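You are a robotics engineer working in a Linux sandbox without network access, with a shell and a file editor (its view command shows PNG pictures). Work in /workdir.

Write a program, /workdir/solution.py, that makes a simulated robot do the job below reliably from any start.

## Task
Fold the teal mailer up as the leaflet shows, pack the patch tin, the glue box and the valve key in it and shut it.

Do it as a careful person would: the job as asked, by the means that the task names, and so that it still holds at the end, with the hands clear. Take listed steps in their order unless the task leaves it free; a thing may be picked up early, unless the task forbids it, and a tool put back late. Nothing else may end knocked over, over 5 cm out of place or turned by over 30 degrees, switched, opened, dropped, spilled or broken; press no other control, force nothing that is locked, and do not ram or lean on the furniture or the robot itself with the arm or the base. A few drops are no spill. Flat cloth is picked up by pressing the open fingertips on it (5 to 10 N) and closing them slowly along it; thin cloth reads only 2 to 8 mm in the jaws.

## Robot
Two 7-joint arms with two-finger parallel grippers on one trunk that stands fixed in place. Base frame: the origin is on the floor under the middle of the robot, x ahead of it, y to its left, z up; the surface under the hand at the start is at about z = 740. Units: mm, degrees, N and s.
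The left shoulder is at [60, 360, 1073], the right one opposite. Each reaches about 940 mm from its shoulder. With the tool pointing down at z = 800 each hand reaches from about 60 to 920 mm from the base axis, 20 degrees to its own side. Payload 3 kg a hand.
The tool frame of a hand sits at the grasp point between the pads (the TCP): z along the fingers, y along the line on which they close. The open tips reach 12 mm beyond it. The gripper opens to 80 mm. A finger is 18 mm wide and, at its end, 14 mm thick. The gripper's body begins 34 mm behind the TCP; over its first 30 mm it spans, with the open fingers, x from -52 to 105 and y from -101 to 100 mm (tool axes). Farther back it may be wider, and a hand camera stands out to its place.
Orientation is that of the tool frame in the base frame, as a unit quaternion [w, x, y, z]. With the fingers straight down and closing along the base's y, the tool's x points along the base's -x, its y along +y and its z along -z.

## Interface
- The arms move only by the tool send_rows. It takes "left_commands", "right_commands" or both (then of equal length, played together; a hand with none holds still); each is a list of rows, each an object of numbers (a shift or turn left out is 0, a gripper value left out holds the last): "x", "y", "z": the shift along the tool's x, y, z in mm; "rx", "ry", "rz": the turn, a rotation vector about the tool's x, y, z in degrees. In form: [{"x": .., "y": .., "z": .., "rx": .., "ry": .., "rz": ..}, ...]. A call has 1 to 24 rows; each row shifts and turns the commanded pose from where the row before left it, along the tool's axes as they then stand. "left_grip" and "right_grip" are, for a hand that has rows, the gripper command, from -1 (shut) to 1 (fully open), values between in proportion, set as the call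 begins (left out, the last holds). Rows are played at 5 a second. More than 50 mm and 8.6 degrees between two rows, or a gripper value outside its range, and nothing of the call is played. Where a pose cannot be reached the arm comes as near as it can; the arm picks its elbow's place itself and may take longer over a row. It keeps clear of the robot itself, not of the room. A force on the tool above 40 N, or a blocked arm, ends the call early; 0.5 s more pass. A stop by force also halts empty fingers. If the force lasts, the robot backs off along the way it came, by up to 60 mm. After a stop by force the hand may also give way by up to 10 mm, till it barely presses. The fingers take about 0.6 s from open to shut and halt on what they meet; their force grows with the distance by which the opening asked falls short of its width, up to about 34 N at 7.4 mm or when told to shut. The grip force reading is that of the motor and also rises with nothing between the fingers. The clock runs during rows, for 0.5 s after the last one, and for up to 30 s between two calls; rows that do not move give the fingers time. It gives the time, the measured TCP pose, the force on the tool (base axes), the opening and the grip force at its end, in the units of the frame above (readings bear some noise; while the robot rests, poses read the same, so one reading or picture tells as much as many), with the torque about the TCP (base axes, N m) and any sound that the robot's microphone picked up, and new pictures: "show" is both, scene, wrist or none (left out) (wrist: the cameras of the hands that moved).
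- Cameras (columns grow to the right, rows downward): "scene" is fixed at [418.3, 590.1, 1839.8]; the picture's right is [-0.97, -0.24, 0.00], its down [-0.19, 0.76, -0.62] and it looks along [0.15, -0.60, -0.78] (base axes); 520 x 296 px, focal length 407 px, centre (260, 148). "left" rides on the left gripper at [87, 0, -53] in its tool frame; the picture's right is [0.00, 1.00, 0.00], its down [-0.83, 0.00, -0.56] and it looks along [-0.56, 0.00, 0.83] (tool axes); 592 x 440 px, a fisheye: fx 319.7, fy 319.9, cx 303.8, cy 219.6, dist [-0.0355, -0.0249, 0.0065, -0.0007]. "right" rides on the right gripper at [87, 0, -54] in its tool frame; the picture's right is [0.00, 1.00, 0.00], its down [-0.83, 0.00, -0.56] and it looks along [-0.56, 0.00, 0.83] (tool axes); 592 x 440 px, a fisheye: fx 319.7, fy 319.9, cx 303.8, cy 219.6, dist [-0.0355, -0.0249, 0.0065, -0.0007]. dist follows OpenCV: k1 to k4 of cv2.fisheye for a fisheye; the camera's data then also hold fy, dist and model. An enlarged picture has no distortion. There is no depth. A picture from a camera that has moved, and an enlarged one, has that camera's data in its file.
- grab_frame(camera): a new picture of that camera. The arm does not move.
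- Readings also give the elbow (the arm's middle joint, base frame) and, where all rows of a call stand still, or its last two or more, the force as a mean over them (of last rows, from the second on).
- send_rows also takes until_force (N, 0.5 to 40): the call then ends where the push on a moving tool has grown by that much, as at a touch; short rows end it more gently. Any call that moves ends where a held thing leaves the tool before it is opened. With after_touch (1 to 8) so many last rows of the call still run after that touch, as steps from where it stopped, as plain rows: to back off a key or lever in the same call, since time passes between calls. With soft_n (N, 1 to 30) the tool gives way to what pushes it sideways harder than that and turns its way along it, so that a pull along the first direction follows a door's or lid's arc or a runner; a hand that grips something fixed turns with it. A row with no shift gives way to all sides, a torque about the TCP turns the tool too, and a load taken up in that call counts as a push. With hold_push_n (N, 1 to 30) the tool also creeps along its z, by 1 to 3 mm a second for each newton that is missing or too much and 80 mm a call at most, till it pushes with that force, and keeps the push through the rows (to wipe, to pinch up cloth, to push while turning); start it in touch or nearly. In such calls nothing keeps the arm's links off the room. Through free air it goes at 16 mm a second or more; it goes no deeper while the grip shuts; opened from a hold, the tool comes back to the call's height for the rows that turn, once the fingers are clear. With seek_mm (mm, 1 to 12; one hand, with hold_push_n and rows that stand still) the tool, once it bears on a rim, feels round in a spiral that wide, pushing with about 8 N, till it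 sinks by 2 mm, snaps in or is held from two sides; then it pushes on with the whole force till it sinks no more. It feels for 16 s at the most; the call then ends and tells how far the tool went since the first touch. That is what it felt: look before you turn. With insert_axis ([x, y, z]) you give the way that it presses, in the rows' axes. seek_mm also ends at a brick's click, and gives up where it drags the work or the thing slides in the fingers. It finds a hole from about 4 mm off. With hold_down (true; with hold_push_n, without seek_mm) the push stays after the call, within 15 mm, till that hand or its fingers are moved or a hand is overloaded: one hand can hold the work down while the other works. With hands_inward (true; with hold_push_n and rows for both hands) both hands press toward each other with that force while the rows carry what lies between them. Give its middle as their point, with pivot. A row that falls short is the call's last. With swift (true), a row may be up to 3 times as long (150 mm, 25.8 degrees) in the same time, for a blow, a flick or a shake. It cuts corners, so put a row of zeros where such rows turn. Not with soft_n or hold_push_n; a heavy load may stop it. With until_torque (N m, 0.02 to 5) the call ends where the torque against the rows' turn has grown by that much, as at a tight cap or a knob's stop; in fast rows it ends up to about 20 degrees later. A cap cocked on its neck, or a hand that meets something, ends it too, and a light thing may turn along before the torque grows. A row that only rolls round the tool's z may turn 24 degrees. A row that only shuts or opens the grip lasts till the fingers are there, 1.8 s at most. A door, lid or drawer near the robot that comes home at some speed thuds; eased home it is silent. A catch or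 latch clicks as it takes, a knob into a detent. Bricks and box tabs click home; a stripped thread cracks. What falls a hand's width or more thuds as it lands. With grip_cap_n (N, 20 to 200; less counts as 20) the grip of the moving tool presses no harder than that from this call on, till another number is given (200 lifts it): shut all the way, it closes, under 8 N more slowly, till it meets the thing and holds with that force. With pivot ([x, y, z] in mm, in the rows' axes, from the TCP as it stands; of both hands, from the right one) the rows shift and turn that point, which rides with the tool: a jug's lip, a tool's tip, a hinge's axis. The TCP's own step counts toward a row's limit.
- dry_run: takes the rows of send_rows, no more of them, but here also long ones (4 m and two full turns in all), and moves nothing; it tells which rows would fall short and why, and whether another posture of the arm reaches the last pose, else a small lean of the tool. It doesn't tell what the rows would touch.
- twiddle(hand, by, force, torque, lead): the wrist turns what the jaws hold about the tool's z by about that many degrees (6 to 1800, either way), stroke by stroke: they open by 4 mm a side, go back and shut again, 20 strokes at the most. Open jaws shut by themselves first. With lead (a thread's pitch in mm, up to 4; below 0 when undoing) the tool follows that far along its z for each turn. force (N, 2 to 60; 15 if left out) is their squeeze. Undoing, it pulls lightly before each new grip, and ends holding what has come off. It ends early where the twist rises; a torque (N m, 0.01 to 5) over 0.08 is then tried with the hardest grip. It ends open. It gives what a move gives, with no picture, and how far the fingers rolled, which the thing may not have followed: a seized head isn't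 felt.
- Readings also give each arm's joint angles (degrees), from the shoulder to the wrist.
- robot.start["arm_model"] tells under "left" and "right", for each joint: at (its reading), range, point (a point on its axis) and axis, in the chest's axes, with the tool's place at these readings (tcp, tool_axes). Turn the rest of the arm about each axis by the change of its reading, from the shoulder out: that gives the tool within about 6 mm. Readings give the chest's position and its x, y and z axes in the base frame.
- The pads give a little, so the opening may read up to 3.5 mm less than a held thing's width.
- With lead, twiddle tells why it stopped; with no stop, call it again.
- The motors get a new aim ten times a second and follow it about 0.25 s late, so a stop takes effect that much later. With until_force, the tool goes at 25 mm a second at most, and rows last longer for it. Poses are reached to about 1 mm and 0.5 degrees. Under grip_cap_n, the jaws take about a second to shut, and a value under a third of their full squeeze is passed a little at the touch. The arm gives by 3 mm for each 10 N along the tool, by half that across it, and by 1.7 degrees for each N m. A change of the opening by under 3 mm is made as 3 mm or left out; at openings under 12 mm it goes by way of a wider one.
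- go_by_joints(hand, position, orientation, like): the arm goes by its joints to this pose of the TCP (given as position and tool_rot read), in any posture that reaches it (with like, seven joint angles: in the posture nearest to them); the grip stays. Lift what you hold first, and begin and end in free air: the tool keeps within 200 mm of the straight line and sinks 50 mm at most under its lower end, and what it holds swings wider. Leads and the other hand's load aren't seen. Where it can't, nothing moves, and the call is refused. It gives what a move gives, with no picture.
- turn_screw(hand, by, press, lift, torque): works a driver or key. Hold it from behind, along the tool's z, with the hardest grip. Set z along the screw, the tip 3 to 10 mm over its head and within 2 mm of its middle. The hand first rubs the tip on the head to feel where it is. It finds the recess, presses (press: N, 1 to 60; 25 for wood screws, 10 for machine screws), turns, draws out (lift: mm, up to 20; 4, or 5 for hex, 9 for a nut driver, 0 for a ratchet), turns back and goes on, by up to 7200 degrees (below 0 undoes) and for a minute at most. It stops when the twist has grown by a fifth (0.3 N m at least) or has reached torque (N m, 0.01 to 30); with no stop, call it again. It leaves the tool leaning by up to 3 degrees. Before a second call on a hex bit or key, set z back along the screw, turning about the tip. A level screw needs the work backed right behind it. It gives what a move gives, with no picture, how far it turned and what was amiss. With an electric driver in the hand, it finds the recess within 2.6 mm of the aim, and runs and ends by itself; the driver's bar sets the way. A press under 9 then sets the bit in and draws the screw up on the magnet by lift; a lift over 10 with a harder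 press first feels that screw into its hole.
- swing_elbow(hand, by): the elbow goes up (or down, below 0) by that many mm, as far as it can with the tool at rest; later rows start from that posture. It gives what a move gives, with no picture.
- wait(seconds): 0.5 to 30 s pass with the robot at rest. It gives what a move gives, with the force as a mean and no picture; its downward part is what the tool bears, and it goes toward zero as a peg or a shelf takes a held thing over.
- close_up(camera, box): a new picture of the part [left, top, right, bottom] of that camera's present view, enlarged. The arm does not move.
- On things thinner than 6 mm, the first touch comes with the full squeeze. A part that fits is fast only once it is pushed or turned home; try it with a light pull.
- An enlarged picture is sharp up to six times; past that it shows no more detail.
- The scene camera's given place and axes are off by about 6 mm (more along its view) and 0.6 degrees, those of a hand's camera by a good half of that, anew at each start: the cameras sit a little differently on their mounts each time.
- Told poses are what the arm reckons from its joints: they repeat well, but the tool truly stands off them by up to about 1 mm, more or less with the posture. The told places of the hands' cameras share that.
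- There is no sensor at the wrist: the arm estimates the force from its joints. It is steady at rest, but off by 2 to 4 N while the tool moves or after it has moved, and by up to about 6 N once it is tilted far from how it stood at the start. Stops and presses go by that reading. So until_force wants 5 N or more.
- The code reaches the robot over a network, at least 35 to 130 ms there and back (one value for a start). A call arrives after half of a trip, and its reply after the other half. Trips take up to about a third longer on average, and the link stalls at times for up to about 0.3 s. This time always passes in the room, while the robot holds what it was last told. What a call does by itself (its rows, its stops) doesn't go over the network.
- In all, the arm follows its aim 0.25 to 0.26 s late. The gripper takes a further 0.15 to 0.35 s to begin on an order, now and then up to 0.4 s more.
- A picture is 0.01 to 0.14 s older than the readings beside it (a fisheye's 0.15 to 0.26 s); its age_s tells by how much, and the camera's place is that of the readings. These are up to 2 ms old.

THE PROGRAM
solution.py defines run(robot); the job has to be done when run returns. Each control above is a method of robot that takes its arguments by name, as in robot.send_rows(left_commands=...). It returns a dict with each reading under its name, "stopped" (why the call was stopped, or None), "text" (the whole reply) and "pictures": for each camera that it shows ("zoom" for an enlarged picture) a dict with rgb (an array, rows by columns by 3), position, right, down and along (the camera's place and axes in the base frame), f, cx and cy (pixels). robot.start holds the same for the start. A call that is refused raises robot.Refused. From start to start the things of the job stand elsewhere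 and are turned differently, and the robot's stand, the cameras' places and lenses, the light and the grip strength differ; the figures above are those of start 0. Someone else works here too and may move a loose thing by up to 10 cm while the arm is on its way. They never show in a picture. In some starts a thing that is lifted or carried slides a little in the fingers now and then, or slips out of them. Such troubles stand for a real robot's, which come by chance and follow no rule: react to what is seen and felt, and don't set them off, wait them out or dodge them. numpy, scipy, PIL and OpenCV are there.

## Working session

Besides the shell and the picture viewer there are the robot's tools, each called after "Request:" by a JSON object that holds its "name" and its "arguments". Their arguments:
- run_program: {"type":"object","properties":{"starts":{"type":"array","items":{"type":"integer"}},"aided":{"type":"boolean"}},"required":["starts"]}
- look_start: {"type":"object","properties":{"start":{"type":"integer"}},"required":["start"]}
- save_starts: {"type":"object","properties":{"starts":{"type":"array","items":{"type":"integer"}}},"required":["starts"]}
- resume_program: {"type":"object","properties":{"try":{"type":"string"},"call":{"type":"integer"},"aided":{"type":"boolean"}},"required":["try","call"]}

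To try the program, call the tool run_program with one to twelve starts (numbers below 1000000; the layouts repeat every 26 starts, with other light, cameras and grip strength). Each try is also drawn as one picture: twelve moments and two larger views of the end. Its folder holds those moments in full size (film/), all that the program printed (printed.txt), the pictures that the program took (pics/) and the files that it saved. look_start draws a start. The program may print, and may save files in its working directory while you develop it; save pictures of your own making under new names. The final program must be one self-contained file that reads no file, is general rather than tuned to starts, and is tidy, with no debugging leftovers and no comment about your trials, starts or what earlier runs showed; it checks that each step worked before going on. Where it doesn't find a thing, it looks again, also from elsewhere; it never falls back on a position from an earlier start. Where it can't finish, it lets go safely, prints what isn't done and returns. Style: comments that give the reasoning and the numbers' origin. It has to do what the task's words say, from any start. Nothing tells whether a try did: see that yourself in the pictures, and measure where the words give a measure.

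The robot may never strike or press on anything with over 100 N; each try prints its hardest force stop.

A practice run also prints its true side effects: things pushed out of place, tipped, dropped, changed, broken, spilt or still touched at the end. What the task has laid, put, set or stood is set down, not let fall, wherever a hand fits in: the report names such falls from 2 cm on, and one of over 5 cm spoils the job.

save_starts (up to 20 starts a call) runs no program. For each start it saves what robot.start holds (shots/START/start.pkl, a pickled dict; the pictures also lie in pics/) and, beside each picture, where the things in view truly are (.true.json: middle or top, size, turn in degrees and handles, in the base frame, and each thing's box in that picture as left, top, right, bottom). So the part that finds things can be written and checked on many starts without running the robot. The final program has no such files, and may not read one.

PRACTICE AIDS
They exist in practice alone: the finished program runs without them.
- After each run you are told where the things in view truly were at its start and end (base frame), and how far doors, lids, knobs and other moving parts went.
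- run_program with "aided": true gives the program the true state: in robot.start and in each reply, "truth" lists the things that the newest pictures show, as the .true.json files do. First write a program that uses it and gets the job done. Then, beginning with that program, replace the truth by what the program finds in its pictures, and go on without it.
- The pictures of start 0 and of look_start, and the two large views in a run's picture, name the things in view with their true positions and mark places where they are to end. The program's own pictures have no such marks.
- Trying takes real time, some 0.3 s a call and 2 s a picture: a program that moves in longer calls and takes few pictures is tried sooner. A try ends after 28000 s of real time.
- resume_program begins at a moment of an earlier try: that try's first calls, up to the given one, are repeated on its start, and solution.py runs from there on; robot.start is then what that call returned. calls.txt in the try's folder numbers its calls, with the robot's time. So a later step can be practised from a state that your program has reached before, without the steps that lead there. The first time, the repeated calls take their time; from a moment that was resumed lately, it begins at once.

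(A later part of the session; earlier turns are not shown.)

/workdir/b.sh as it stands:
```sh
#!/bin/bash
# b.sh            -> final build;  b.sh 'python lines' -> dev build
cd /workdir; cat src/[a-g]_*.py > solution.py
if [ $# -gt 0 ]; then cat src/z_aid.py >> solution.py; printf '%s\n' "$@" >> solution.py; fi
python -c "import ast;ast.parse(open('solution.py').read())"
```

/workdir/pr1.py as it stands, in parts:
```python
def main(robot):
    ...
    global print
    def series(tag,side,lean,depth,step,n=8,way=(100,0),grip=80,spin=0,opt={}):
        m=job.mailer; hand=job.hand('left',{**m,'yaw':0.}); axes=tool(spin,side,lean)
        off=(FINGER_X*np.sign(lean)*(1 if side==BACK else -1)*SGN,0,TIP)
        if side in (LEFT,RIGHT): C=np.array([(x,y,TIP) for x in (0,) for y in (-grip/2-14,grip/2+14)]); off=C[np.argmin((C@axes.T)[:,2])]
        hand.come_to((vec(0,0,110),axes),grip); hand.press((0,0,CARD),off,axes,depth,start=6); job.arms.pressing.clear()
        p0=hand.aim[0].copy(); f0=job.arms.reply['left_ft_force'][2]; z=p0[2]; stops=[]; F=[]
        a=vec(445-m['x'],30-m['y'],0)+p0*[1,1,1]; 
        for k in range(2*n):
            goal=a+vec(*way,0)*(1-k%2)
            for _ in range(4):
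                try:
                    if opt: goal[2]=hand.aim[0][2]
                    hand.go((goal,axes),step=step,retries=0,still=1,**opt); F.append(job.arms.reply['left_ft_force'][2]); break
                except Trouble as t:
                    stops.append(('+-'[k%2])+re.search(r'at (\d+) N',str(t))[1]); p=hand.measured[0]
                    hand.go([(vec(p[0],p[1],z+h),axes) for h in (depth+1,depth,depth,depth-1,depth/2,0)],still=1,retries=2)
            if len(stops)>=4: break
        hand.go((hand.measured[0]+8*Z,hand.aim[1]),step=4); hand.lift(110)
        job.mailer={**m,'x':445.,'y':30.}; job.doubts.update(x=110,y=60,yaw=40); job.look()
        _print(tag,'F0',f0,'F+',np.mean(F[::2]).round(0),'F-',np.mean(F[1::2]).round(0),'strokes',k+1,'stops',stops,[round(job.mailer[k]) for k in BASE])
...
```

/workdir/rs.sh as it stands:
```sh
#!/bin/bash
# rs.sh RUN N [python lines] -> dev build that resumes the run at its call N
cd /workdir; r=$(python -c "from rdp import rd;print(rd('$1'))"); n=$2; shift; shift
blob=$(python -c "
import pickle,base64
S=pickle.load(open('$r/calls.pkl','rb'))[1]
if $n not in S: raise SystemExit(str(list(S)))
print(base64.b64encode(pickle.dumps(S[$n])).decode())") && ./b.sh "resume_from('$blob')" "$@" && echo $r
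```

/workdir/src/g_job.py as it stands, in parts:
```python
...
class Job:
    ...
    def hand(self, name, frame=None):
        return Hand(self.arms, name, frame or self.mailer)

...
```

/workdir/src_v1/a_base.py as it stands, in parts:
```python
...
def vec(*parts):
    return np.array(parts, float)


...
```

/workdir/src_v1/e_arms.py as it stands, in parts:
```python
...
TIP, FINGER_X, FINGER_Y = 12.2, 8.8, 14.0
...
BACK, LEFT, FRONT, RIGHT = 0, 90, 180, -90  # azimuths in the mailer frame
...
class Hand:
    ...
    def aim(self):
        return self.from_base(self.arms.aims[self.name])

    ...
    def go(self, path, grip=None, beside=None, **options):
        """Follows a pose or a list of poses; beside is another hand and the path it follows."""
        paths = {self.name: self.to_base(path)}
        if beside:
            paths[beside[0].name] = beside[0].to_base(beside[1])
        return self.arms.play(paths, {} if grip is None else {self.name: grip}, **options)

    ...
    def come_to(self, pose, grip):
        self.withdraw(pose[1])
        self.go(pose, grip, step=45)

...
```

Request:
{"name": "resume_program", "arguments": {"try": "077_start40", "call": 205, "aided": true}}

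```text
start 40: the program ran to its end; ended at 758 s after 210 calls; force stops 31, the hardest at 64 N; side effects: none; picture: runs/079_start40/film.png
truly, at the start (base frame, mm): teal mailer middle [580.0, -56.0, 742.0], turned -116.0 degrees; patch tin middle [461.0, 148.0, 748.0], turned -58.0 degrees; teal mailer inside top [584.0, -58.0, 743.0], turned -116.0 degrees; glue box middle [438.0, -360.0, 748.0], turned 147.0 degrees; valve key middle [661.0, -338.0, 748.0], turned -146.0 degrees; teal mailer left inner wall middle [661.0, 106.0, 742.0], turned to -0.0 degrees (shut 90.0, open 0.0); teal mailer left wall top middle [647.0, 78.0, 742.0], turned to -0.0 degrees (shut 90.0, open 0.0); teal mailer left outer wall middle [632.0, 49.0, 742.0], turned to 0.0 degrees (shut 90.0, open 0.0); teal mailer left front ear middle [557.0, 75.0, 742.0], turned to 0.0 degrees (shut 90.0, open 0.0); teal mailer left back ear middle [699.0, 5.0, 741.0], turned to 0.0 degrees (shut 90.0, open 0.0); teal mailer right inner wall middle [500.0, -219.0, 742.0], turned to -0.0 degrees (shut 90.0, open 0.0); teal mailer right wall top middle [514.0, -191.0, 742.0], turned to -0.0 degrees (shut 90.0, open 0.0); teal mailer right back ear middle [604.0, -188.0, 741.0], turned to -0.0 degrees (shut 90.0, open 0.0); teal mailer right lid wing middle [680.0, -215.0, 741.0], turned to 0.0 degrees (shut 90.0, open 0.0); teal mailer right outer wall middle [528.0, -162.0, 742.0], turned to 0.0 degrees (shut 90.0, open 0.0); teal mailer left lid wing middle [767.0, -39.0, 741.0], turned to 0.0 degrees (shut 90.0, open 0.0)
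truly, at the end (base frame, mm): teal mailer middle [550.0, 21.0, 742.0], turned -82.0 degrees; patch tin middle [409.0, 345.0, 748.0], turned -83.0 degrees; teal mailer inside top [554.0, 22.0, 743.0], turned -82.0 degrees; glue box middle [421.0, -451.0, 748.0], turned 147.0 degrees; valve key middle [680.0, -410.0, 748.0], turned -146.0 degrees; teal mailer left inner wall middle [524.0, 201.0, 742.0], turned to -0.0 degrees (shut 90.0, open 0.0); teal mailer right inner wall middle [576.0, -158.0, 742.0], turned to 0.0 degrees (shut 90.0, open 0.0); teal mailer left wall top middle [529.0, 170.0, 742.0], turned to 0.0 degrees (shut 90.0, open 0.0); teal mailer right wall top middle [571.0, -127.0, 742.0], turned to 0.0 degrees (shut 90.0, open 0.0); teal mailer right front ear middle [487.0, -96.0, 742.0], turned to 0.2 degrees (shut 90.0, open 0.0); teal mailer right outer wall middle [567.0, -95.0, 742.0], turned to 0.0 degrees (shut 90.0, open 0.0); teal mailer left outer wall middle [533.0, 138.0, 742.0], turned to 0.0 degrees (shut 90.0, open 0.0); teal mailer left front ear middle [457.0, 116.0, 742.0], turned to 0.4 degrees (shut 90.0, open 0.0); teal mailer left back ear middle [613.0, 139.0, 742.0], turned to 0.2 degrees (shut 90.0, open 0.0); teal mailer right back ear middle [644.0, -74.0, 742.0], turned to 0.2 degrees (shut 90.0, open 0.0); teal mailer front wall middle [471.0, 10.0, 742.0], turned to 0.4 degrees (shut 90.0, open 0.0)
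truly, parts that move: teal mailer left inner wall turns from 90 (shut) to 0 (open) degrees: -0 at the start, -0 to -0 on the way, -0 at the end; teal mailer left wall top turns from 90 (shut) to 0 (open) degrees: -0 at the start, -0 to -0 on the way, 0 at the end; teal mailer left outer wall turns from 90 (shut) to 0 (open) degrees: 0 at the start, 0 to 0.1 on the way, 0 at the end; teal mailer left front ear turns from 90 (shut) to 0 (open) degrees: 0 at the start, 0 to 0.5 on the way, 0.4 at the end; teal mailer left back ear turns from 90 (shut) to 0 (open) degrees: 0 at the start, 0 to 0.2 on the way, 0.2 at the end; teal mailer right inner wall turns from 90 (shut) to 0 (open) degrees: -0 at the start, -0 to -0 on the way, 0 at the end; teal mailer right wall top turns from 90 (shut) to 0 (open) degrees: -0 at the start, -0 to -0 on the way, 0 at the end; teal mailer right back ear turns from 90 (shut) to 0 (open) degrees: -0 at the start, -0 to 0.2 on the way, 0.2 at the end
spin90 F0 9.2 F+ 11.0 F- 11.0 strokes 15 stops ['+40', '+40', '+40', '+40', '+40', '+40', '+40'] [420, 14, 5]
spin90 slow F0 13.7 F+ 12.0 F- 11.0 strokes 8 stops ['+40'] [365, 17, 7]
y slow F0 12.3 F+ 13.0 F- 11.0 strokes 4 stops ['+40', '+40', '+40', '-40'] [437, 25, 7]
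fast16 F0 9.8 F+ 12.0 F- 9.0 strokes 3 stops ['+40', '+40', '+40', '+40', '+40', '+40'] [525, 25, 7]
fast25 F0 10.9 F+ 12.0 F- 11.0 strokes 4 stops ['+64', '+40', '+40', '-40'] [480, 26, 9]
shut F0 10.2 F+ 9.0 F- 11.0 strokes 3 stops ['+40', '+40', '+40', '+40'] [525, 22, 8]
spin180 F0 7.0 F+ 13.0 F- 12.0 strokes 7 stops ['+40', '-40', '+40', '+40', '+40'] [549, 21, 8]
```

```bash
cd /workdir && python - <<'E'
s=open('pr1.py').read()
s=s.replace("grip=80,spin=0):","grip=80,spin=0,opt={}):")
s=s.replace("        hand.come_to((vec(0,0,110)","        if side in (LEFT,RIGHT): C=np.array([(x,y,TIP) for x in (0,) for y in (-grip/2-14,grip/2+14)]); off=C[np.argmin((C@axes.T)[:,2])]\n        hand.come_to((vec(0,0,110)")
s=s.replace("try: hand.go((goal,axes),step=step,retries=0,still=1); F","try:\n                    if opt: goal[2]=hand.aim[0][2]\n                    hand.go((goal,axes),step=step,retries=0,still=1,**opt); F")
open('pr1.py','w').write(s)
E
./rs.sh 77.40 205 "$(cat pr1.py)" "SERIES=[('left30',LEFT,30,4.5,9,8),('left30 y',LEFT,30,4.5,9,6,(0,-80)),('left30 slow',LEFT,30,4.5,4,3),('back35',BACK,35,4.5,9,8),('front30 fing',FRONT,0,1.5,9,6),('hold4',BACK,0,3.2,9,6,(100,0),80,0,dict(hold_push_n=4))]"
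```

```text
/workdir/runs/077_start40
```

Request:
{"name": "resume_program", "arguments": {"try": "077_start40", "call": 205, "aided": true}}

```text
start 40: the program ran to its end; ended at 723 s after 164 calls; force stops 0; side effects: none; picture: runs/080_start40/film.png
truly, at the start (base frame, mm): teal mailer middle [580.0, -56.0, 742.0], turned -116.0 degrees; patch tin middle [461.0, 148.0, 748.0], turned -58.0 degrees; teal mailer inside top [584.0, -58.0, 743.0], turned -116.0 degrees; glue box middle [438.0, -360.0, 748.0], turned 147.0 degrees; valve key middle [661.0, -338.0, 748.0], turned -146.0 degrees; teal mailer left inner wall middle [661.0, 106.0, 742.0], turned to -0.0 degrees (shut 90.0, open 0.0); teal mailer left wall top middle [647.0, 78.0, 742.0], turned to -0.0 degrees (shut 90.0, open 0.0); teal mailer left outer wall middle [632.0, 49.0, 742.0], turned to 0.0 degrees (shut 90.0, open 0.0); teal mailer left front ear middle [557.0, 75.0, 742.0], turned to 0.0 degrees (shut 90.0, open 0.0); teal mailer left back ear middle [699.0, 5.0, 741.0], turned to 0.0 degrees (shut 90.0, open 0.0); teal mailer right inner wall middle [500.0, -219.0, 742.0], turned to -0.0 degrees (shut 90.0, open 0.0); teal mailer right wall top middle [514.0, -191.0, 742.0], turned to -0.0 degrees (shut 90.0, open 0.0); teal mailer right back ear middle [604.0, -188.0, 741.0], turned to -0.0 degrees (shut 90.0, open 0.0); teal mailer right lid wing middle [680.0, -215.0, 741.0], turned to 0.0 degrees (shut 90.0, open 0.0); teal mailer right outer wall middle [528.0, -162.0, 742.0], turned to 0.0 degrees (shut 90.0, open 0.0); teal mailer left lid wing middle [767.0, -39.0, 741.0], turned to 0.0 degrees (shut 90.0, open 0.0)
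truly, at the end (base frame, mm): teal mailer middle [517.0, 0.0, 742.0], turned -99.0 degrees; patch tin middle [409.0, 345.0, 748.0], turned -83.0 degrees; teal mailer inside top [521.0, -1.0, 743.0], turned -99.0 degrees; glue box middle [421.0, -451.0, 748.0], turned 147.0 degrees; valve key middle [680.0, -410.0, 748.0], turned -146.0 degrees; teal mailer right inner wall middle [489.0, -179.0, 742.0], turned to 0.0 degrees (shut 90.0, open 0.0); teal mailer right wall top middle [494.0, -148.0, 742.0], turned to 0.0 degrees (shut 90.0, open 0.0); teal mailer right outer wall middle [499.0, -116.0, 742.0], turned to 0.0 degrees (shut 90.0, open 0.0); teal mailer left inner wall middle [545.0, 179.0, 742.0], turned to -0.0 degrees (shut 90.0, open 0.0); teal mailer right back ear middle [579.0, -118.0, 742.0], turned to 0.1 degrees (shut 90.0, open 0.0); teal mailer left wall top middle [540.0, 148.0, 742.0], turned to 0.0 degrees (shut 90.0, open 0.0); teal mailer right front ear middle [423.0, -94.0, 742.0], turned to 0.4 degrees (shut 90.0, open 0.0); teal mailer left front ear middle [455.0, 118.0, 742.0], turned to 0.1 degrees (shut 90.0, open 0.0); teal mailer left outer wall middle [535.0, 116.0, 742.0], turned to 0.0 degrees (shut 90.0, open 0.0); teal mailer right lid wing middle [660.0, -121.0, 742.0], turned to 0.0 degrees (shut 90.0, open 0.0); teal mailer left back ear middle [612.0, 94.0, 742.0], turned to 0.1 degrees (shut 90.0, open 0.0)
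truly, parts that move: teal mailer left inner wall turns from 90 (shut) to 0 (open) degrees: -0 at the start, -0 to -0 on the way, -0 at the end; teal mailer left wall top turns from 90 (shut) to 0 (open) degrees: -0 at the start, -0 to -0 on the way, 0 at the end; teal mailer left outer wall turns from 90 (shut) to 0 (open) degrees: 0 at the start, 0 to 0 on the way, 0 at the end; teal mailer left front ear turns from 90 (shut) to 0 (open) degrees: 0 at the start, 0 to 0.1 on the way, 0.1 at the end; teal mailer left back ear turns from 90 (shut) to 0 (open) degrees: 0 at the start, 0 to 0.1 on the way, 0.1 at the end; teal mailer right inner wall turns from 90 (shut) to 0 (open) degrees: -0 at the start, -0 to -0 on the way, 0 at the end; teal mailer right wall top turns from 90 (shut) to 0 (open) degrees: -0 at the start, -0 to -0 on the way, 0 at the end; teal mailer right back ear turns from 90 (shut) to 0 (open) degrees: -0 at the start, -0 to 0.1 on the way, 0.1 at the end
left30 F0 9.4 F+ 10.0 F- 10.0 strokes 16 stops [] [459, -3, -18]
left30 y F0 7.7 F+ 9.0 F- 9.0 strokes 12 stops [] [452, 26, -18]
left30 slow F0 7.7 F+ 6.0 F- 7.0 strokes 6 stops [] [452, 11, -24]
back35 F0 12.5 F+ 14.0 F- 11.0 strokes 16 stops [] [495, 17, -17]
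front30 fing F0 1.6 F+ 4.0 F- 4.0 strokes 12 stops [] [521, 5, -12]
hold4 F0 6.0 F+ 5.0 F- 4.0 strokes 12 stops [] [516, 0, -9]
```

```bash
cd /workdir && ls && wc -l src/*.py && cat src/g_job.py
```

```text
b.sh
ba.py
ba2.py
cl.py
col.py
common.py
corr_63.1.pkl
corr_64.1.pkl
corr_64.15.pkl
corr_64.4.pkl
dev.py
e1.py
e10.py
e2.py
e3.py
e4.py
e5.py
e6.py
e7.py
e8.py
e9.py
ed.py
final_v1.py
geo.py
k2.py
kin.py
last.sh
lib.py
mk.sh
mock.py
mont.py
o1.txt
o2.txt
p1.py
p2.py
pics
pr1.py
rdp.py
rs.sh
runs
shots
sm.sh
solution.py
src
src_073
src_pre
src_v1
st2.py
st3.py
start0
steps.py
t1.py
t10.py
t11.py
t12.py
t13.py
t14.py
t15.py
t16.py
t17.py
t18.py
t19.py
t2.py
t20.py
t21.py
t22.py
t23.py
t24.py
t25.py
t26.py
t27.py
t28.py
t29.py
t3.py
t30.py
t31.py
t32.py
t33.py
t34.py
t4.py
t5.py
t6.py
t7.py
t8.py
t9.py
tab.py
vis.py
   79 src/a_base.py
  139 src/b_card.py
  324 src/c_see.py
   89 src/d_things.py
  266 src/e_arms.py
  186 src/f_poses.py
  771 src/g_job.py
  113 src/z_aid.py
 1967 total
# ---------------------------------------------------------------------------------------------
# The job
# ---------------------------------------------------------------------------------------------

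BASE = {'x': 0.0, 'y': 0.0, 'yaw': 0.0}  # the base frame, raised to the table top
LOOKOUTS = 560, 640, 480  # x from which to search the table: mid reach first, then far, then near


def around(place, reach):
    return [(middle - reach, middle + reach) for middle in place[:2]]


def other(side):
    return HANDS[side == 'left']


def set_after(angle):
    """Folded card springs back: it keeps about 0.55 of any bend beyond the first 10°.

    Held bent for some seconds, it keeps 0.63."""
    return 0.55 * (angle - 10)


class Job:
    def __init__(self, robot):
        self.robot, self.arms = robot, Arms(robot)
        self.mounts = {camera: np.zeros(6) for camera in HANDS}  # see View.place
        self.woods = {}  # the table's colour as each camera last saw it
        self.mailer = self.edge = None
        self.last_seen = None  # the mailer at the last look, and the pictures of that look
        self.pictures = []
        self.doubts = {}  # the hinges that were moved since the last look, and how far to search
        self.places = {}  # of the things on the table
        self.surveyed = []  # pictures of the whole table
        self.working = 'right'  # the hand that isn't just holding
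        self.latched = set()  # the side walls whose tab was heard to click

    def hand(self, name, frame=None):
        return Hand(self.arms, name, frame or self.mailer)

    def pair(self, side):
        """The working hand, which is that of this side, and the holding hand."""
        self.working = side
        return [Hand(self.arms, name, self.mailer, side == 'left') for name in (side, other(side))]

    # ----- Looking

    def view(self, camera):
        picture = self.robot.grab_frame(camera=camera)['pictures'][camera]
        try:
            self.woods[camera] = wood_colour(picture)
        except Trouble:
            if camera not in self.woods:
                raise
        return View(camera, picture, self.mounts[camera], self.woods[camera])

    def overview(self, x):
        """Four pictures of the table from 300 mm up, with the hands this far ahead.

        The hands are spun so that their cameras look inward, across the table."""
        left, right = (Hand(self.arms, name, BASE, name == 'left') for name in HANDS)
        for hand in (left, right):
            hand.go((vec(*hand.aim[0][:2], max(hand.aim[0][2], 260)), hand.aim[1]), OPEN)
            self.arms.by_joints(hand.name, hand.to_base((vec(x, -330, 300), tool(90)))[0])
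        views = []
        for y in (-480, -170):
            pose = vec(x, y, 300), tool(90)
            left.go(pose, beside=(right, pose), still=2)
            views += [self.view(name) for name in HANDS]
        pose = vec(x, -330, 300), tool(90)
        left.go(pose, beside=(right, pose))
        return views

    def survey(self):
        """Finds the blank, the table's edge and the things; the blank calibrates the cameras."""
        for x in LOOKOUTS:
            self.surveyed += self.overview(x)
            self.mailer, self.edge = find_blank(self.surveyed), find_edge(self.surveyed)
            if self.mailer and self.edge:
                break
        else:
            raise Trouble('the blank or the edge of the table is not to be seen')
        # Seen with the hand spun different ways, a camera's offset parts from the blank's place.
        views = list(self.surveyed)
        axes, origin = world_placements(self.mailer)['floor']
        x, y, _ = axes @ vec(75, 0, 0) + origin  # the blank's middle
        over = {'x': max(x, 560), 'y': np.clip(y, -120, 120), 'yaw': 0.0}  # where both hands reach
        hands = [Hand(self.arms, name, over, name == 'left') for name in HANDS]
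        hands[1].withdraw()
        for hand in hands:
            for pose in (vec(-50, 0, 220), tool(0)), (vec(-35, 20, 200), tool(150, 150, 28)):
                hand.withdraw(pose[1])
                hand.go(pose, still=2)
                views.append(self.view(hand.name))
            hand.withdraw(looking_pose()[1])
        self.calibrate(views)
        self.last_seen, self.edge = self.mailer, find_edge(self.surveyed) or self.edge
        for thing in THINGS:
            self.find(thing, self.surveyed)

    def calibrate(self, views):
        for _ in range(2):
            self.mailer, found = fine_fit(views, self.mailer, self.mailer,
                                          {'x': 20, 'y': 20, 'yaw': 10}, calibrate=True)
        if found < 0.6:  # a flat blank shows nearly all of its edges
            raise Trouble('the blank is not the shape expected')

    def pictures_of_mailer(self, names):
        # Nearer to the robot than 460 mm, the looking pose would cramp the arms.
        frame = {'x': max(self.mailer['x'], 460), 'y': self.mailer['y'], 'yaw': 0.0}
        hands = [Hand(self.arms, name, frame, name == 'left') for name in names]
        pose = looking_pose()
        for hand in hands:
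            hand.withdraw(pose[1], OPEN)
        first, second = hands[0], hands[-1]
        first.go(pose, OPEN, beside=(second, pose), step=45, still=2)
        views = [self.view(name) for name in names]
        pose = first.turning_place(), pose[1]
        first.go(pose, beside=(second, pose), step=45)
        return views

    def expect(self, angles, doubt=30):
        """Notes where hinges should come to rest, for the next look to start from."""
        self.mailer = {**self.mailer, **angles}
        self.doubts.update(dict.fromkeys(angles, doubt))

    def look(self, names=HANDS):
        """Fits the model anew: the mailer's place, and above all the hinges that were moved."""
        self.pictures = self.pictures_of_mailer(names)
        self.fit(self.pictures)
        self.last_seen, self.doubts = self.mailer, {}

    def fit(self, views):
        """Fits from what is expected; if that fits badly, from the last look, then further afield.

        The last search covers the 100 mm by which someone may have moved the mailer."""
        # Hinges that no step touched still creep by a degree or two, and the lid's weight makes the
        # back wall sag. Those of a latched wall are fixed.
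        creep = {**dict.fromkeys(PANELS, 1.5), 'floor': 0.3, 'back wall': 4}
        fixed = {f'{side} {name}': LATCHED[name] for side in self.latched for name in LATCHED}
        if len(self.latched) == 2:
            fixed.update({'front wall': 89.5, 'back wall': 90})
        creep.update(dict.fromkeys(fixed, 0.3))
        place = {'x': 24, 'y': 24, 'yaw': 12}
        near = {**place, **self.doubts}
        far = {'x': 110, 'y': 110, 'yaw': 40, 'floor': 14, 'back wall': 30, 'front wall': 30,
               **{key: 2 * doubt for key, doubt in self.doubts.items()}}
        best = None, -1.0
        for guess, doubts in ((self.mailer, near), (self.mailer, place), (self.last_seen, near),
                              (self.mailer, far)):
            guess = {**guess, **fixed}
            rough = rough_fit(views, guess, doubts)
            mailer, found = fine_fit(views, rough, guess, {**creep, **doubts})
            if found > best[1] + 0.04:  # a less likely start has to fit clearly better
                best = mailer, found
            if found > 0.85:
                break
        self.mailer = best[0]
        return best[1]

    def find(self, thing, views):
        """Searches the pictures for the thing anywhere on the table within reach."""
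        place = thing.find(views, (self.edge[0] - 20, self.edge[0] + 420), (-650, 550))
        self.places[thing.name] = place
        return place

    # ----- Steps, tried again while a look shows that they didn't work

    def ensure(self, what, done, step, *args, tries=3):
        """Runs the step and looks, until done() holds for what was seen."""
        for _ in range(tries):
            if done():
                return
            try:
                step(*args)
                self.look()
            except Trouble as trouble:
                print(f'While trying to {what}: {trouble}')
                self.let_go()
                self.look()
        if not done():
            raise Trouble(f'could not {what}')

    def let_go(self):
        """Opens the hands a little and draws them back along their fingers, the holding one last.

        A thing that is still in the fingers is first lowered until it touches."""
        self.arms.pressing = {}
        for name in (self.working, other(self.working)):
            hand = self.hand(name, BASE)
            (x, y, z), axes = hand.aim
            if self.arms.carrying and hand.opening > 5:
                with suppress(Trouble):
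                    hand.go((vec(x, y, GRASP[0][2]), axes), step=5, until_force=8, retries=0)
            self.arms.carrying = False
            if z < 200:  # higher up, it is clear of the upright lid and tuck
                try:
                    hand.grip(min(hand.opening + 22, OPEN), grip_cap_n=200)
                    hand.go(backed_off(hand.aim, 80), step=20, retries=2)
                except Trouble as trouble:
                    print(f'While drawing the {name} hand back: {trouble}')

    def on_table(self, depth, y=0.0):
        """The frame that lies square to the table's edge, so far behind it, before the robot."""
        x, yaw = self.edge
        return {'x': x + depth / cosd(yaw) - y * np.tan(np.radians(yaw)), 'y': y, 'yaw': yaw}

    def lies_at(self, goal, slack):
        """The steps follow the mailer's frame; only the overhang and the arms' reach set limits."""
        return (abs(self.mailer['x'] - goal['x']) < slack and abs(self.mailer['y'] - goal['y']) < 20
                and abs(wrap(self.mailer['yaw'] - goal['yaw'])) < 4.5)

    def slide(self, goal):
        """Presses the open fingers on the floor panel with about 10 N and drags it.

        The card slips under them, so they go a tenth further and turn a third more."""
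        hand = self.hand('left')
        shift = 1.1 * vec(goal['x'] - self.mailer['x'], goal['y'] - self.mailer['y'], 0) @ hand.axes
        spin = np.clip(1.3 * wrap(goal['yaw'] - self.mailer['yaw']), -70, 70)
        # The card turns only while it slides, by 1° in 8 mm; loops of 94 mm lengthen the way.
        way = np.linalg.norm(shift)
        loops = max(0, round((8 * abs(spin) - way) / 94 + 0.2))
        walls_up = self.mailer['front wall'] > 30
        spot, start = vec(-8 * walls_up, 0, CARD), tool(0 if walls_up else -spin / 2)
        hand.come_to((spot + vec(0, 0, 110), start), OPEN)
        hand.press(spot, (0, 0, TIP), start, 4.5, start=17 if self.mailer['floor'] > 3 else 6)
        position = hand.aim[0]
        self.arms.pressing.clear()
        self.mailer = {**self.mailer, **goal, 'floor': 0.0}
        self.doubts.update(x=way + 20, y=way + 20, yaw=abs(spin) + 10)
        hand.go([(position + part * shift + 15 * (turn(Z, 360 * loops * part) @ X - X),
                  turn(Z, part * spin) @ start) for part in np.linspace(0, 1, 12 * loops + 2)[1:]],
                step=9, swing=3, still=1, retries=5)
        hand.go((hand.measured[0] + 8 * Z, hand.aim[1]), step=4)
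        hand.lift(110)

    def come_to_front(self, work):
        position, axes = under_front(-WALL_U, FRONT_HEIGHT, 0)
        above = work.to_base((position + vec(-20, -20, 150), axes))[0]
        work.withdraw()
        self.arms.by_joints(work.name, above, ELBOW_OUT)
        work.grip(0, 1)

    def crease_lid_up(self):
        """Flat card gives a finger no purchase, except where it overhangs the table.

        So the back wall is held down and the floor lifted to 42° by the overhanging front. The
        crease keeps some 14°, which later lifts the lid's edge off the table."""
        work, hold = self.pair('right')
        lever = 2 * WALL_U + FRONT_HEIGHT
        holding, start = tool(-180, BACK, 8), under_front(WALL_U, lever, 0, 10)
        self.come_to_front(work)
        hold.come_to((vec(80, 0, 110), holding), OPEN)
        hold.press((85, 0, CARD), (FINGER_X, 0, TIP), holding, 9)
        self.expect({'floor': 14, 'back wall': 14}, 16)
        work.go([shifted(start, -18, 0, 60), shifted(start, -18, 0, 0)])
        work.go(start, step=10)
        work.go([under_front(WALL_U, lever, angle) for angle in range(0, 43, 3)], still=1)
        work.go([under_front(WALL_U, lever, angle) for angle in range(42, 5, -3)])
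        work.shift(-22, 0, 0)
        work.shift(0, 0, 100)
        hold.lift(100)

    def fold_front_wall(self):
        """Bends it as far as it goes, 160°, and holds it there: a crease sets further with time."""
        work, hold = self.pair('right')

        def under(angle, gap=0.0):
            return under_front(-WALL_U, FRONT_HEIGHT, angle, gap,
                               np.interp(angle, (100, 140), (15, 3)))

        holding, begin = tool(-160, BACK + 20, 12), max(self.mailer['front wall'] - 15, 0)
        self.come_to_front(work)
        hold.come_to((vec(36, 22, 110), holding), 64)
        hold.press((36, 22, CARD), (FINGER_X, 0, TIP), holding, 9, start=14)
        self.expect({'front wall': 88}, 40)
        self.expect({f'{side} front ear': -35 for side in HANDS})  # the table brushes them outward
        work.go([shifted(under(begin, 10), -18, 0, 60), shifted(under(begin, 10), -18, 0, 0)])
        work.go(under(begin, 10), step=10)
        work.go([under(angle) for angle in [*span(begin, 132, 8), *range(135, 163, 3)]], still=2)
        self.arms.wait(8)
        work.go([under(angle) for angle in range(156, 60, -8)])
        work.shift(-12, 0, 0)
        work.shift(0, 0, 90)
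        hold.lift(110)

    def fold_back_wall(self):
        """Half way with the floor held down; then, with that hand moved to the flap, to 145°."""
        work, hold = self.pair('right')
        wall, on_flap = self.mailer['back wall'], tool(-90, LEFT, 12)
        start = under_lid(wall, 10)
        start = shifted(start, 0, 0, max(0, 17.5 - start[0][2]))  # the tips clear the table by 2.5
        work.come_to((vec(start[0][0], -210, max(130, start[0][2])), start[1]), 0)
< truncated lines 391-578 >
...  """A wing finds its own way into the box only if it rests at 86° or more.

        So it is pushed round, pinched towards the lid and held there while its crease sets: at
        157°, to rest near 94°. If that was too little, it is pinched flat on the lid, at 172°."""
        work, hold = self.pair(side)
        angle = 157 if self.mailer[f'{side} wing'] < 45 else 172
        opening = CARD + WING_LEVER * sind(angle)
        self.hold_side_wall(hold)
        start = at_wing(0, gap=12)
        work.come_to(shifted(start, 0, -70, 30), WING_OPENING)
        work.go([shifted(start, 0, -60, 0), start], step=20)
        self.expect({f'{side} wing': 94}, 40)
        work.go([at_wing(angle) for angle in range(0, 141, 10)], still=1)
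        work.go(at_wing(angle, opening), opening, step=5, still=3)
        self.arms.wait(15)
        work.go(at_wing(140), WING_OPENING, step=5, still=2)
        work.go([at_wing(angle) for angle in range(130, 69, -10)])
        work.shift(0, -60, 0)
        self.leave_side_wall(hold)

    def settle(self):
        """Tips the mailer by 50° over its rear edge, so that the things slide to the back wall."""
        _, hold = self.pair('right')
        self.hold_side_wall(hold)
        for angles in (range(5, 51, 5), range(45, -1, -3)):
            hold.go([swung(astride_side_wall(), vec(WALL_U + CARD / 2, 0, 0), turn(Y, angle))
                     for angle in angles], still=3)
        self.leave_side_wall(hold)

    def shut_lid(self):
        """Carries lid and tuck down together until the tuck is inside; then presses the lid home.

        The press is aimed 6° past level, to make up for the give of the arm."""
        work, _ = self.pair('right')
        lid, tuck = self.mailer['lid'], self.mailer['tuck']
        self.expect({'lid': 91, 'tuck': 88}, 60)
        if lid < 66:  # the tuck is still outside
            start = on_roof(lid, tuck, 8)
            work.come_to(shifted(start, 0, -100, 60), ROOF_OPENING)
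            work.go([shifted(start, 0, 0, 40), start], step=20)
            work.go([on_roof(lid, angle) for angle in span(tuck, ROOF_ANGLE, 5)], still=1)
            work.go([on_roof(angle) for angle in span(lid, 43, 3)], retries=0)
            self.enter_tuck(work)
        else:
            work.come_to(shifted(on_lid(70), 0, 0, 60), ROOF_OPENING)
            work.go(on_lid(70), step=10)
        work.go([on_lid(angle) for angle in range(72, 97, 2)], still=2, retries=0)
        work.shift(0, 0, 60)

    @staticmethod
    def enter_tuck(work):
        """The tuck's end passes the front wall's top at 60°; if it lands there, the hand lags."""
        way = [on_roof(angle) for angle in range(43, 65, 3)]
        way += [on_lid(angle) for angle in (66, 68, 70)]
        for further_back in (0, 4, 8):
            path = [shifted(pose, further_back, 0, 0) for pose in way]
            work.go(path, still=2, retries=0)
            if work.measured[0][2] - work.aim[0][2] < 4:
                return
            work.go(path[::-1])
        raise Trouble('the tuck does not go in')

    def is_shut(self):
        """A lid can only rest this low with its tuck and wings inside."""
        lid = lid_by_print(self.pictures, self.mailer)
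        if lid is not None:
            self.mailer = {**self.mailer, 'lid': lid}
        return lid is not None and lid >= 90

    # ----- The things

    def place_of(self, thing):
        """Where it was last seen; if it is lost, it is searched for from each lookout in turn."""
        for x in LOOKOUTS:
            if not self.places.get(thing.name):
                self.surveyed = self.overview(x)
                self.find(thing, self.surveyed)
        if not self.places[thing.name]:
            raise Trouble(f'the {thing.name} is not to be seen')
        return self.places[thing.name]

    def over(self, name, thing, place, yaw):
        """The hand, in a frame on the thing whose u runs along it and as near to yaw as may be."""
        yaw += wrap(place[2] - yaw, 180) * (thing.length > thing.width)
        return self.hand(name, {'x': place[0], 'y': place[1], 'yaw': yaw}), yaw

    def take(self, thing):
        """Picks the thing off the table; gives the hand, and the thing's yaw in its frame."""
        place = self.place_of(thing)
        name = self.working = HANDS[int(place[1] < self.mailer['y'])]
        # The wrist turns further with its camera towards the arm's own side.
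        hand, yaw = self.over(name, thing, place, 30 if name == 'right' else -30)
        self.hand(name).withdraw(turn(Z, yaw - self.mailer['yaw']) @ GRASP[1])
        for _ in range(4):
            # It may be moved while the arm is on its way, so the hand goes down on a fresh look.
            hand.go(shifted(GRASP, 0, 0, 130), OPEN, step=45, still=2)
            self.places[thing.name] = None
            before, place = place, thing.find([self.view(name)], *around(place, 150))
            if place is None:
                raise Trouble('it is no longer where it was')
            hand, yaw = self.over(name, thing, place, yaw)
            if np.hypot(*np.subtract(place, before)[:2]) < 8:
                break
        hand.go([shifted(GRASP, 0, 0, 90), shifted(GRASP, 0, 0, 20)], thing.width + 26, step=25)
        if not hand.go(GRASP, step=5, still=1, until_force=10):
            raise Trouble('the fingers met something on the way down')
        hand.grip(0, 6, grip_cap_n=20)  # the glue box is a light carton
        # The pads give about 1 mm. After a fall the thing may lie on its side.
        if min(abs(hand.opening + 1 - width) for width in (thing.width, HEIGHT)) > 5:
            raise Trouble(f'the fingers closed to {hand.opening} mm')
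        self.arms.carrying = True
        return hand, place[2] - yaw

    def release(self, hand):
        """Opens by only 5 mm a side, since a wall or another thing may be close, and rises."""
        self.arms.carrying = False
        hand.grip(hand.opening + 10, 3, grip_cap_n=200)
        hand.shift(0, 0, 30, step=10)
        hand.shift(0, 0, 100)

    def busy_area(self, plan, goals):
        """Where the blank will slide and the hands will pass lower than the things' tops."""
        busy = np.zeros(plan.points.shape[:2], np.uint8)

        def mark(frame, polygon):
            corners = np.array(polygon, float) @ turn(Z, frame['yaw'])[:2, :2].T
            corners += (frame['x'], frame['y']) - plan.points[0, 0]
            cv2.fillPoly(busy, [np.int32(corners[:, ::-1] / plan.cell)], 1)

        flat = [panel[3] for panel in PANELS.values()]
        walls_up = [rectangle(-55, 55, -FLAP_END, FLAP_END)]
        for start, end, polygons in (self.mailer, goals[0], flat), (*goals, walls_up):
            for part in np.linspace(0, 1.15, 12):  # a slide may overshoot
                frame = {key: start[key] + part * (end[key] - start[key]) for key in BASE}
                for polygon in polygons:
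                    mark(frame, polygon)
        mark(goals[0], rectangle(150, 260, -190, 0))  # the hand under the lid
        mark(goals[0], rectangle(-60, 60, 0, 240))  # the hand on the left flap
        mark(goals[1], rectangle(-110, 110, -330, 330))  # the hands at the ears and the side flaps
        mark(goals[1], ring(50, 190, 18))  # a hand that took a thing from here would brush the lid
        return busy

    def clear_the_way(self, goals):
        """Sets aside each thing that lies where the folding needs room.

        It goes to the nearest bare spot that is clear with 14 mm to spare, and where an open hand
        can take it again without touching a neighbour."""
        plan = Plan((self.edge[0] - 50, 850), (-650, 550), 5)
        room = cv2.distanceTransform(1 - self.busy_area(plan, goals), cv2.DIST_L2, 5) * plan.cell
        bare = plan.votes(self.surveyed, [view.wood for view in self.surveyed], 0) > 0.4
        bare = np.pad(cv2.medianBlur(np.uint8(bare), 3)[1:-1, 1:-1], 1)
        elbow_room = cv2.distanceTransform(bare, cv2.DIST_L2, 5) * plan.cell

        def distance(place):
            return np.linalg.norm(plan.points - place[:2], axis=-1)

        def is_clear(thing):
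            return room.flat[np.argmin(distance(self.place_of(thing)))] > thing.length / 2 + 22

        def set_aside(thing):
            free = (room > thing.length / 2 + 36) & (elbow_room > thing.length / 2 + 25)
            for neighbour in set(THINGS) - {thing}:
                free &= distance(self.place_of(neighbour)) > 115
            if not free.any():
                raise Trouble('there is no room for it')
            nearest = np.argmin(np.where(free, distance(self.place_of(thing)), np.inf))
            self.move(thing, plan.points.reshape(-1, 2)[nearest])

        for thing in THINGS:
            self.ensure(f'set the {thing.name} aside', lambda: is_clear(thing), set_aside, thing,
                        tries=5)

    def move(self, thing, spot):
        """Carries it 8 mm over the other things, sets it down and looks where it lies."""
        hand, _ = self.take(thing)
        shift = (vec(*spot, TABLE) - hand.origin) @ hand.axes
        hand.go([shifted(GRASP, 0, 0, 24), shifted(GRASP, *(shift + 24 * Z))], step=25)
        hand.go([shifted(GRASP, *(shift + height * Z)) for height in (5, 3.5, 2, 1, 0.3)],
                step=5, still=1, until_force=8)
        self.release(hand)
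        hand.grip(OPEN, 4)
        self.places[thing.name] = thing.find([self.view(hand.name)], *around(spot, 150))

    def in_mailer_frame(self, place):
        offset = vec(place[0] - self.mailer['x'], place[1] - self.mailer['y'], 0)
        return offset @ turn(Z, self.mailer['yaw'])

    def pack(self, thing):
        """Brings the thing in over a side wall, in front of the wing, and lowers it to its slot."""
        u, v, _ = self.in_mailer_frame(self.place_of(thing))
        # If it has fallen beside the mailer, the hand, 105 mm round, would meet a wall or a wing.
        if np.hypot(max(abs(u) - WALL_U, 0), max(abs(v) - 125, 0)) < 110:
            self.drag({'y': self.mailer['y'] + v - np.copysign(245, v)})
            return
        hand, yaw = self.take(thing)
        hand.shift(0, 0, 30, step=15)
        hand.shift(0, 0, CARRY_HEIGHT - 30)
        hand = self.hand(hand.name)
        (u, v, z), axes = hand.aim
        wide = hand.side * max(hand.side * v, 250)  # the body reaches 101 mm, the wings 124 mm
        hand.go([(vec(u, wide, z), axes), (vec(-30, hand.side * 250, z), GRASP[1]),
                 shifted(GRASP, -4, thing.slot, CARRY_HEIGHT)], step=30, swing=6, still=2)
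        # It may have slid in the fingers, and the glue box has only 5 mm to spare at each end.
        carried = *(hand.origin + hand.axes @ vec(-4, thing.slot, 0))[:2], hand.yaw + yaw
        seen = thing.refine([self.view(hand.name)], carried, CARRY_HEIGHT)
        slid = np.subtract(seen, carried) @ hand.axes[:, 0]
        slot = shifted(GRASP, -slid, thing.slot, DROP_HEIGHT)
        hand.go(shifted(slot, 0, 0, CARRY_HEIGHT - DROP_HEIGHT - 8), step=10)
        hand.go(slot, step=5, still=1, until_force=8)
        # Against the back wall the things leave the tuck its 3 mm behind the front wall.
        hand.shift(5, 0, 0, step=3, still=1)
        self.release(hand)

    def seen_inside(self, thing):
        """The thing's u, if the last look shows it in the mailer."""
        place = thing.find(self.pictures, *around([self.mailer['x'], self.mailer['y']], 130), CARD)
        if place is None:
            return None
        u, v, _ = self.in_mailer_frame(place)
        return u if abs(u) < WALL_U and abs(v) < WALL_V else None

    def tuck_has_room(self):
        """It comes down at u = -47, below the things' tops; the longest reaches 45 mm each way."""
        return all(u is None or u > 0 for u in map(self.seen_inside, THINGS))

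    # ----- The stages, in the leaflet's order

    def rests(self, name, least):
        """The check that a hinge, left alone, stays folded by more than this."""
        return lambda: self.mailer[name] > least

    def at_edge(self):
        """Where the front wall overhangs the table by 30 mm.

        At an edge close to the robot it lies further left, so that the right arm isn't cramped."""
        return self.on_table(79, max(0, 430 - self.edge[0]) / 2)

    def further_in(self):
        """Where the arms have room for their leaning poses on all sides."""
        return self.on_table(580 - self.edge[0])

    def prepare(self):
        self.survey()
        self.clear_the_way((self.at_edge(), self.further_in()))
        self.look()
        self.ensure('slide the blank to the edge', lambda: self.lies_at(self.at_edge(), 6),
                    self.slide, self.at_edge(), tries=7)

    def fold_tray(self):
        """Each check asks for the least angle at which later steps can reach or pass the panel."""
        self.ensure('lift the lid off the table', self.rests('back wall', 9), self.crease_lid_up)
        self.ensure('fold the front wall', self.rests('front wall', 79), self.fold_front_wall)
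        self.ensure('fold the back wall', self.rests('back wall', 55), self.fold_back_wall)
        self.ensure('slide the mailer in', lambda: self.lies_at(self.further_in(), 15),
                    self.slide, self.further_in(), tries=5)
        for side in ('right', 'left'):
            self.ensure(f'fold the {side} ears', lambda: self.ears_are_in(side),
                        self.fold_ears, side)
        for side in HANDS:
            self.ensure(f'fold the {side} wall', lambda: self.side_is_done(side),
                        self.fold_side_wall, side, tries=4)

    def pack_things(self):
        for thing in THINGS:
            self.ensure(f'pack the {thing.name}', lambda: self.seen_inside(thing) is not None,
                        self.pack, thing, tries=8)

    def shut_mailer(self):
        self.ensure('draw the mailer back', lambda: self.lies_at(self.further_in(), 25),
                    self.drag, self.further_in())
        self.ensure('fold the tuck', self.rests('tuck', 55), self.fold_tuck)
        for side in ('right', 'left'):
            self.ensure(f'fold the {side} wing', self.rests(f'{side} wing', 85),
                        self.fold_wing, side)
        with suppress(Trouble):  # the tuck may yet push the things back, so the lid is tried anyway
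            self.ensure('make room for the tuck', self.tuck_has_room, self.settle, tries=2)
        self.ensure('shut the lid', self.is_shut, self.shut_lid)


def run(robot):
    job = Job(robot)
    stages = {'laying the blank ready': job.prepare, 'folding the walls': job.fold_tray,
              'packing the three things': job.pack_things, 'shutting the lid': job.shut_mailer}
    for index, stage in enumerate(stages.values()):
        try:
            stage()
        except (Trouble, robot.Refused) as trouble:
            job.let_go()
            print(f'Stopped: {trouble}. Not done: {", ".join(list(stages)[index:])}.')
            return
    print('The mailer is folded, packed and shut.')
```

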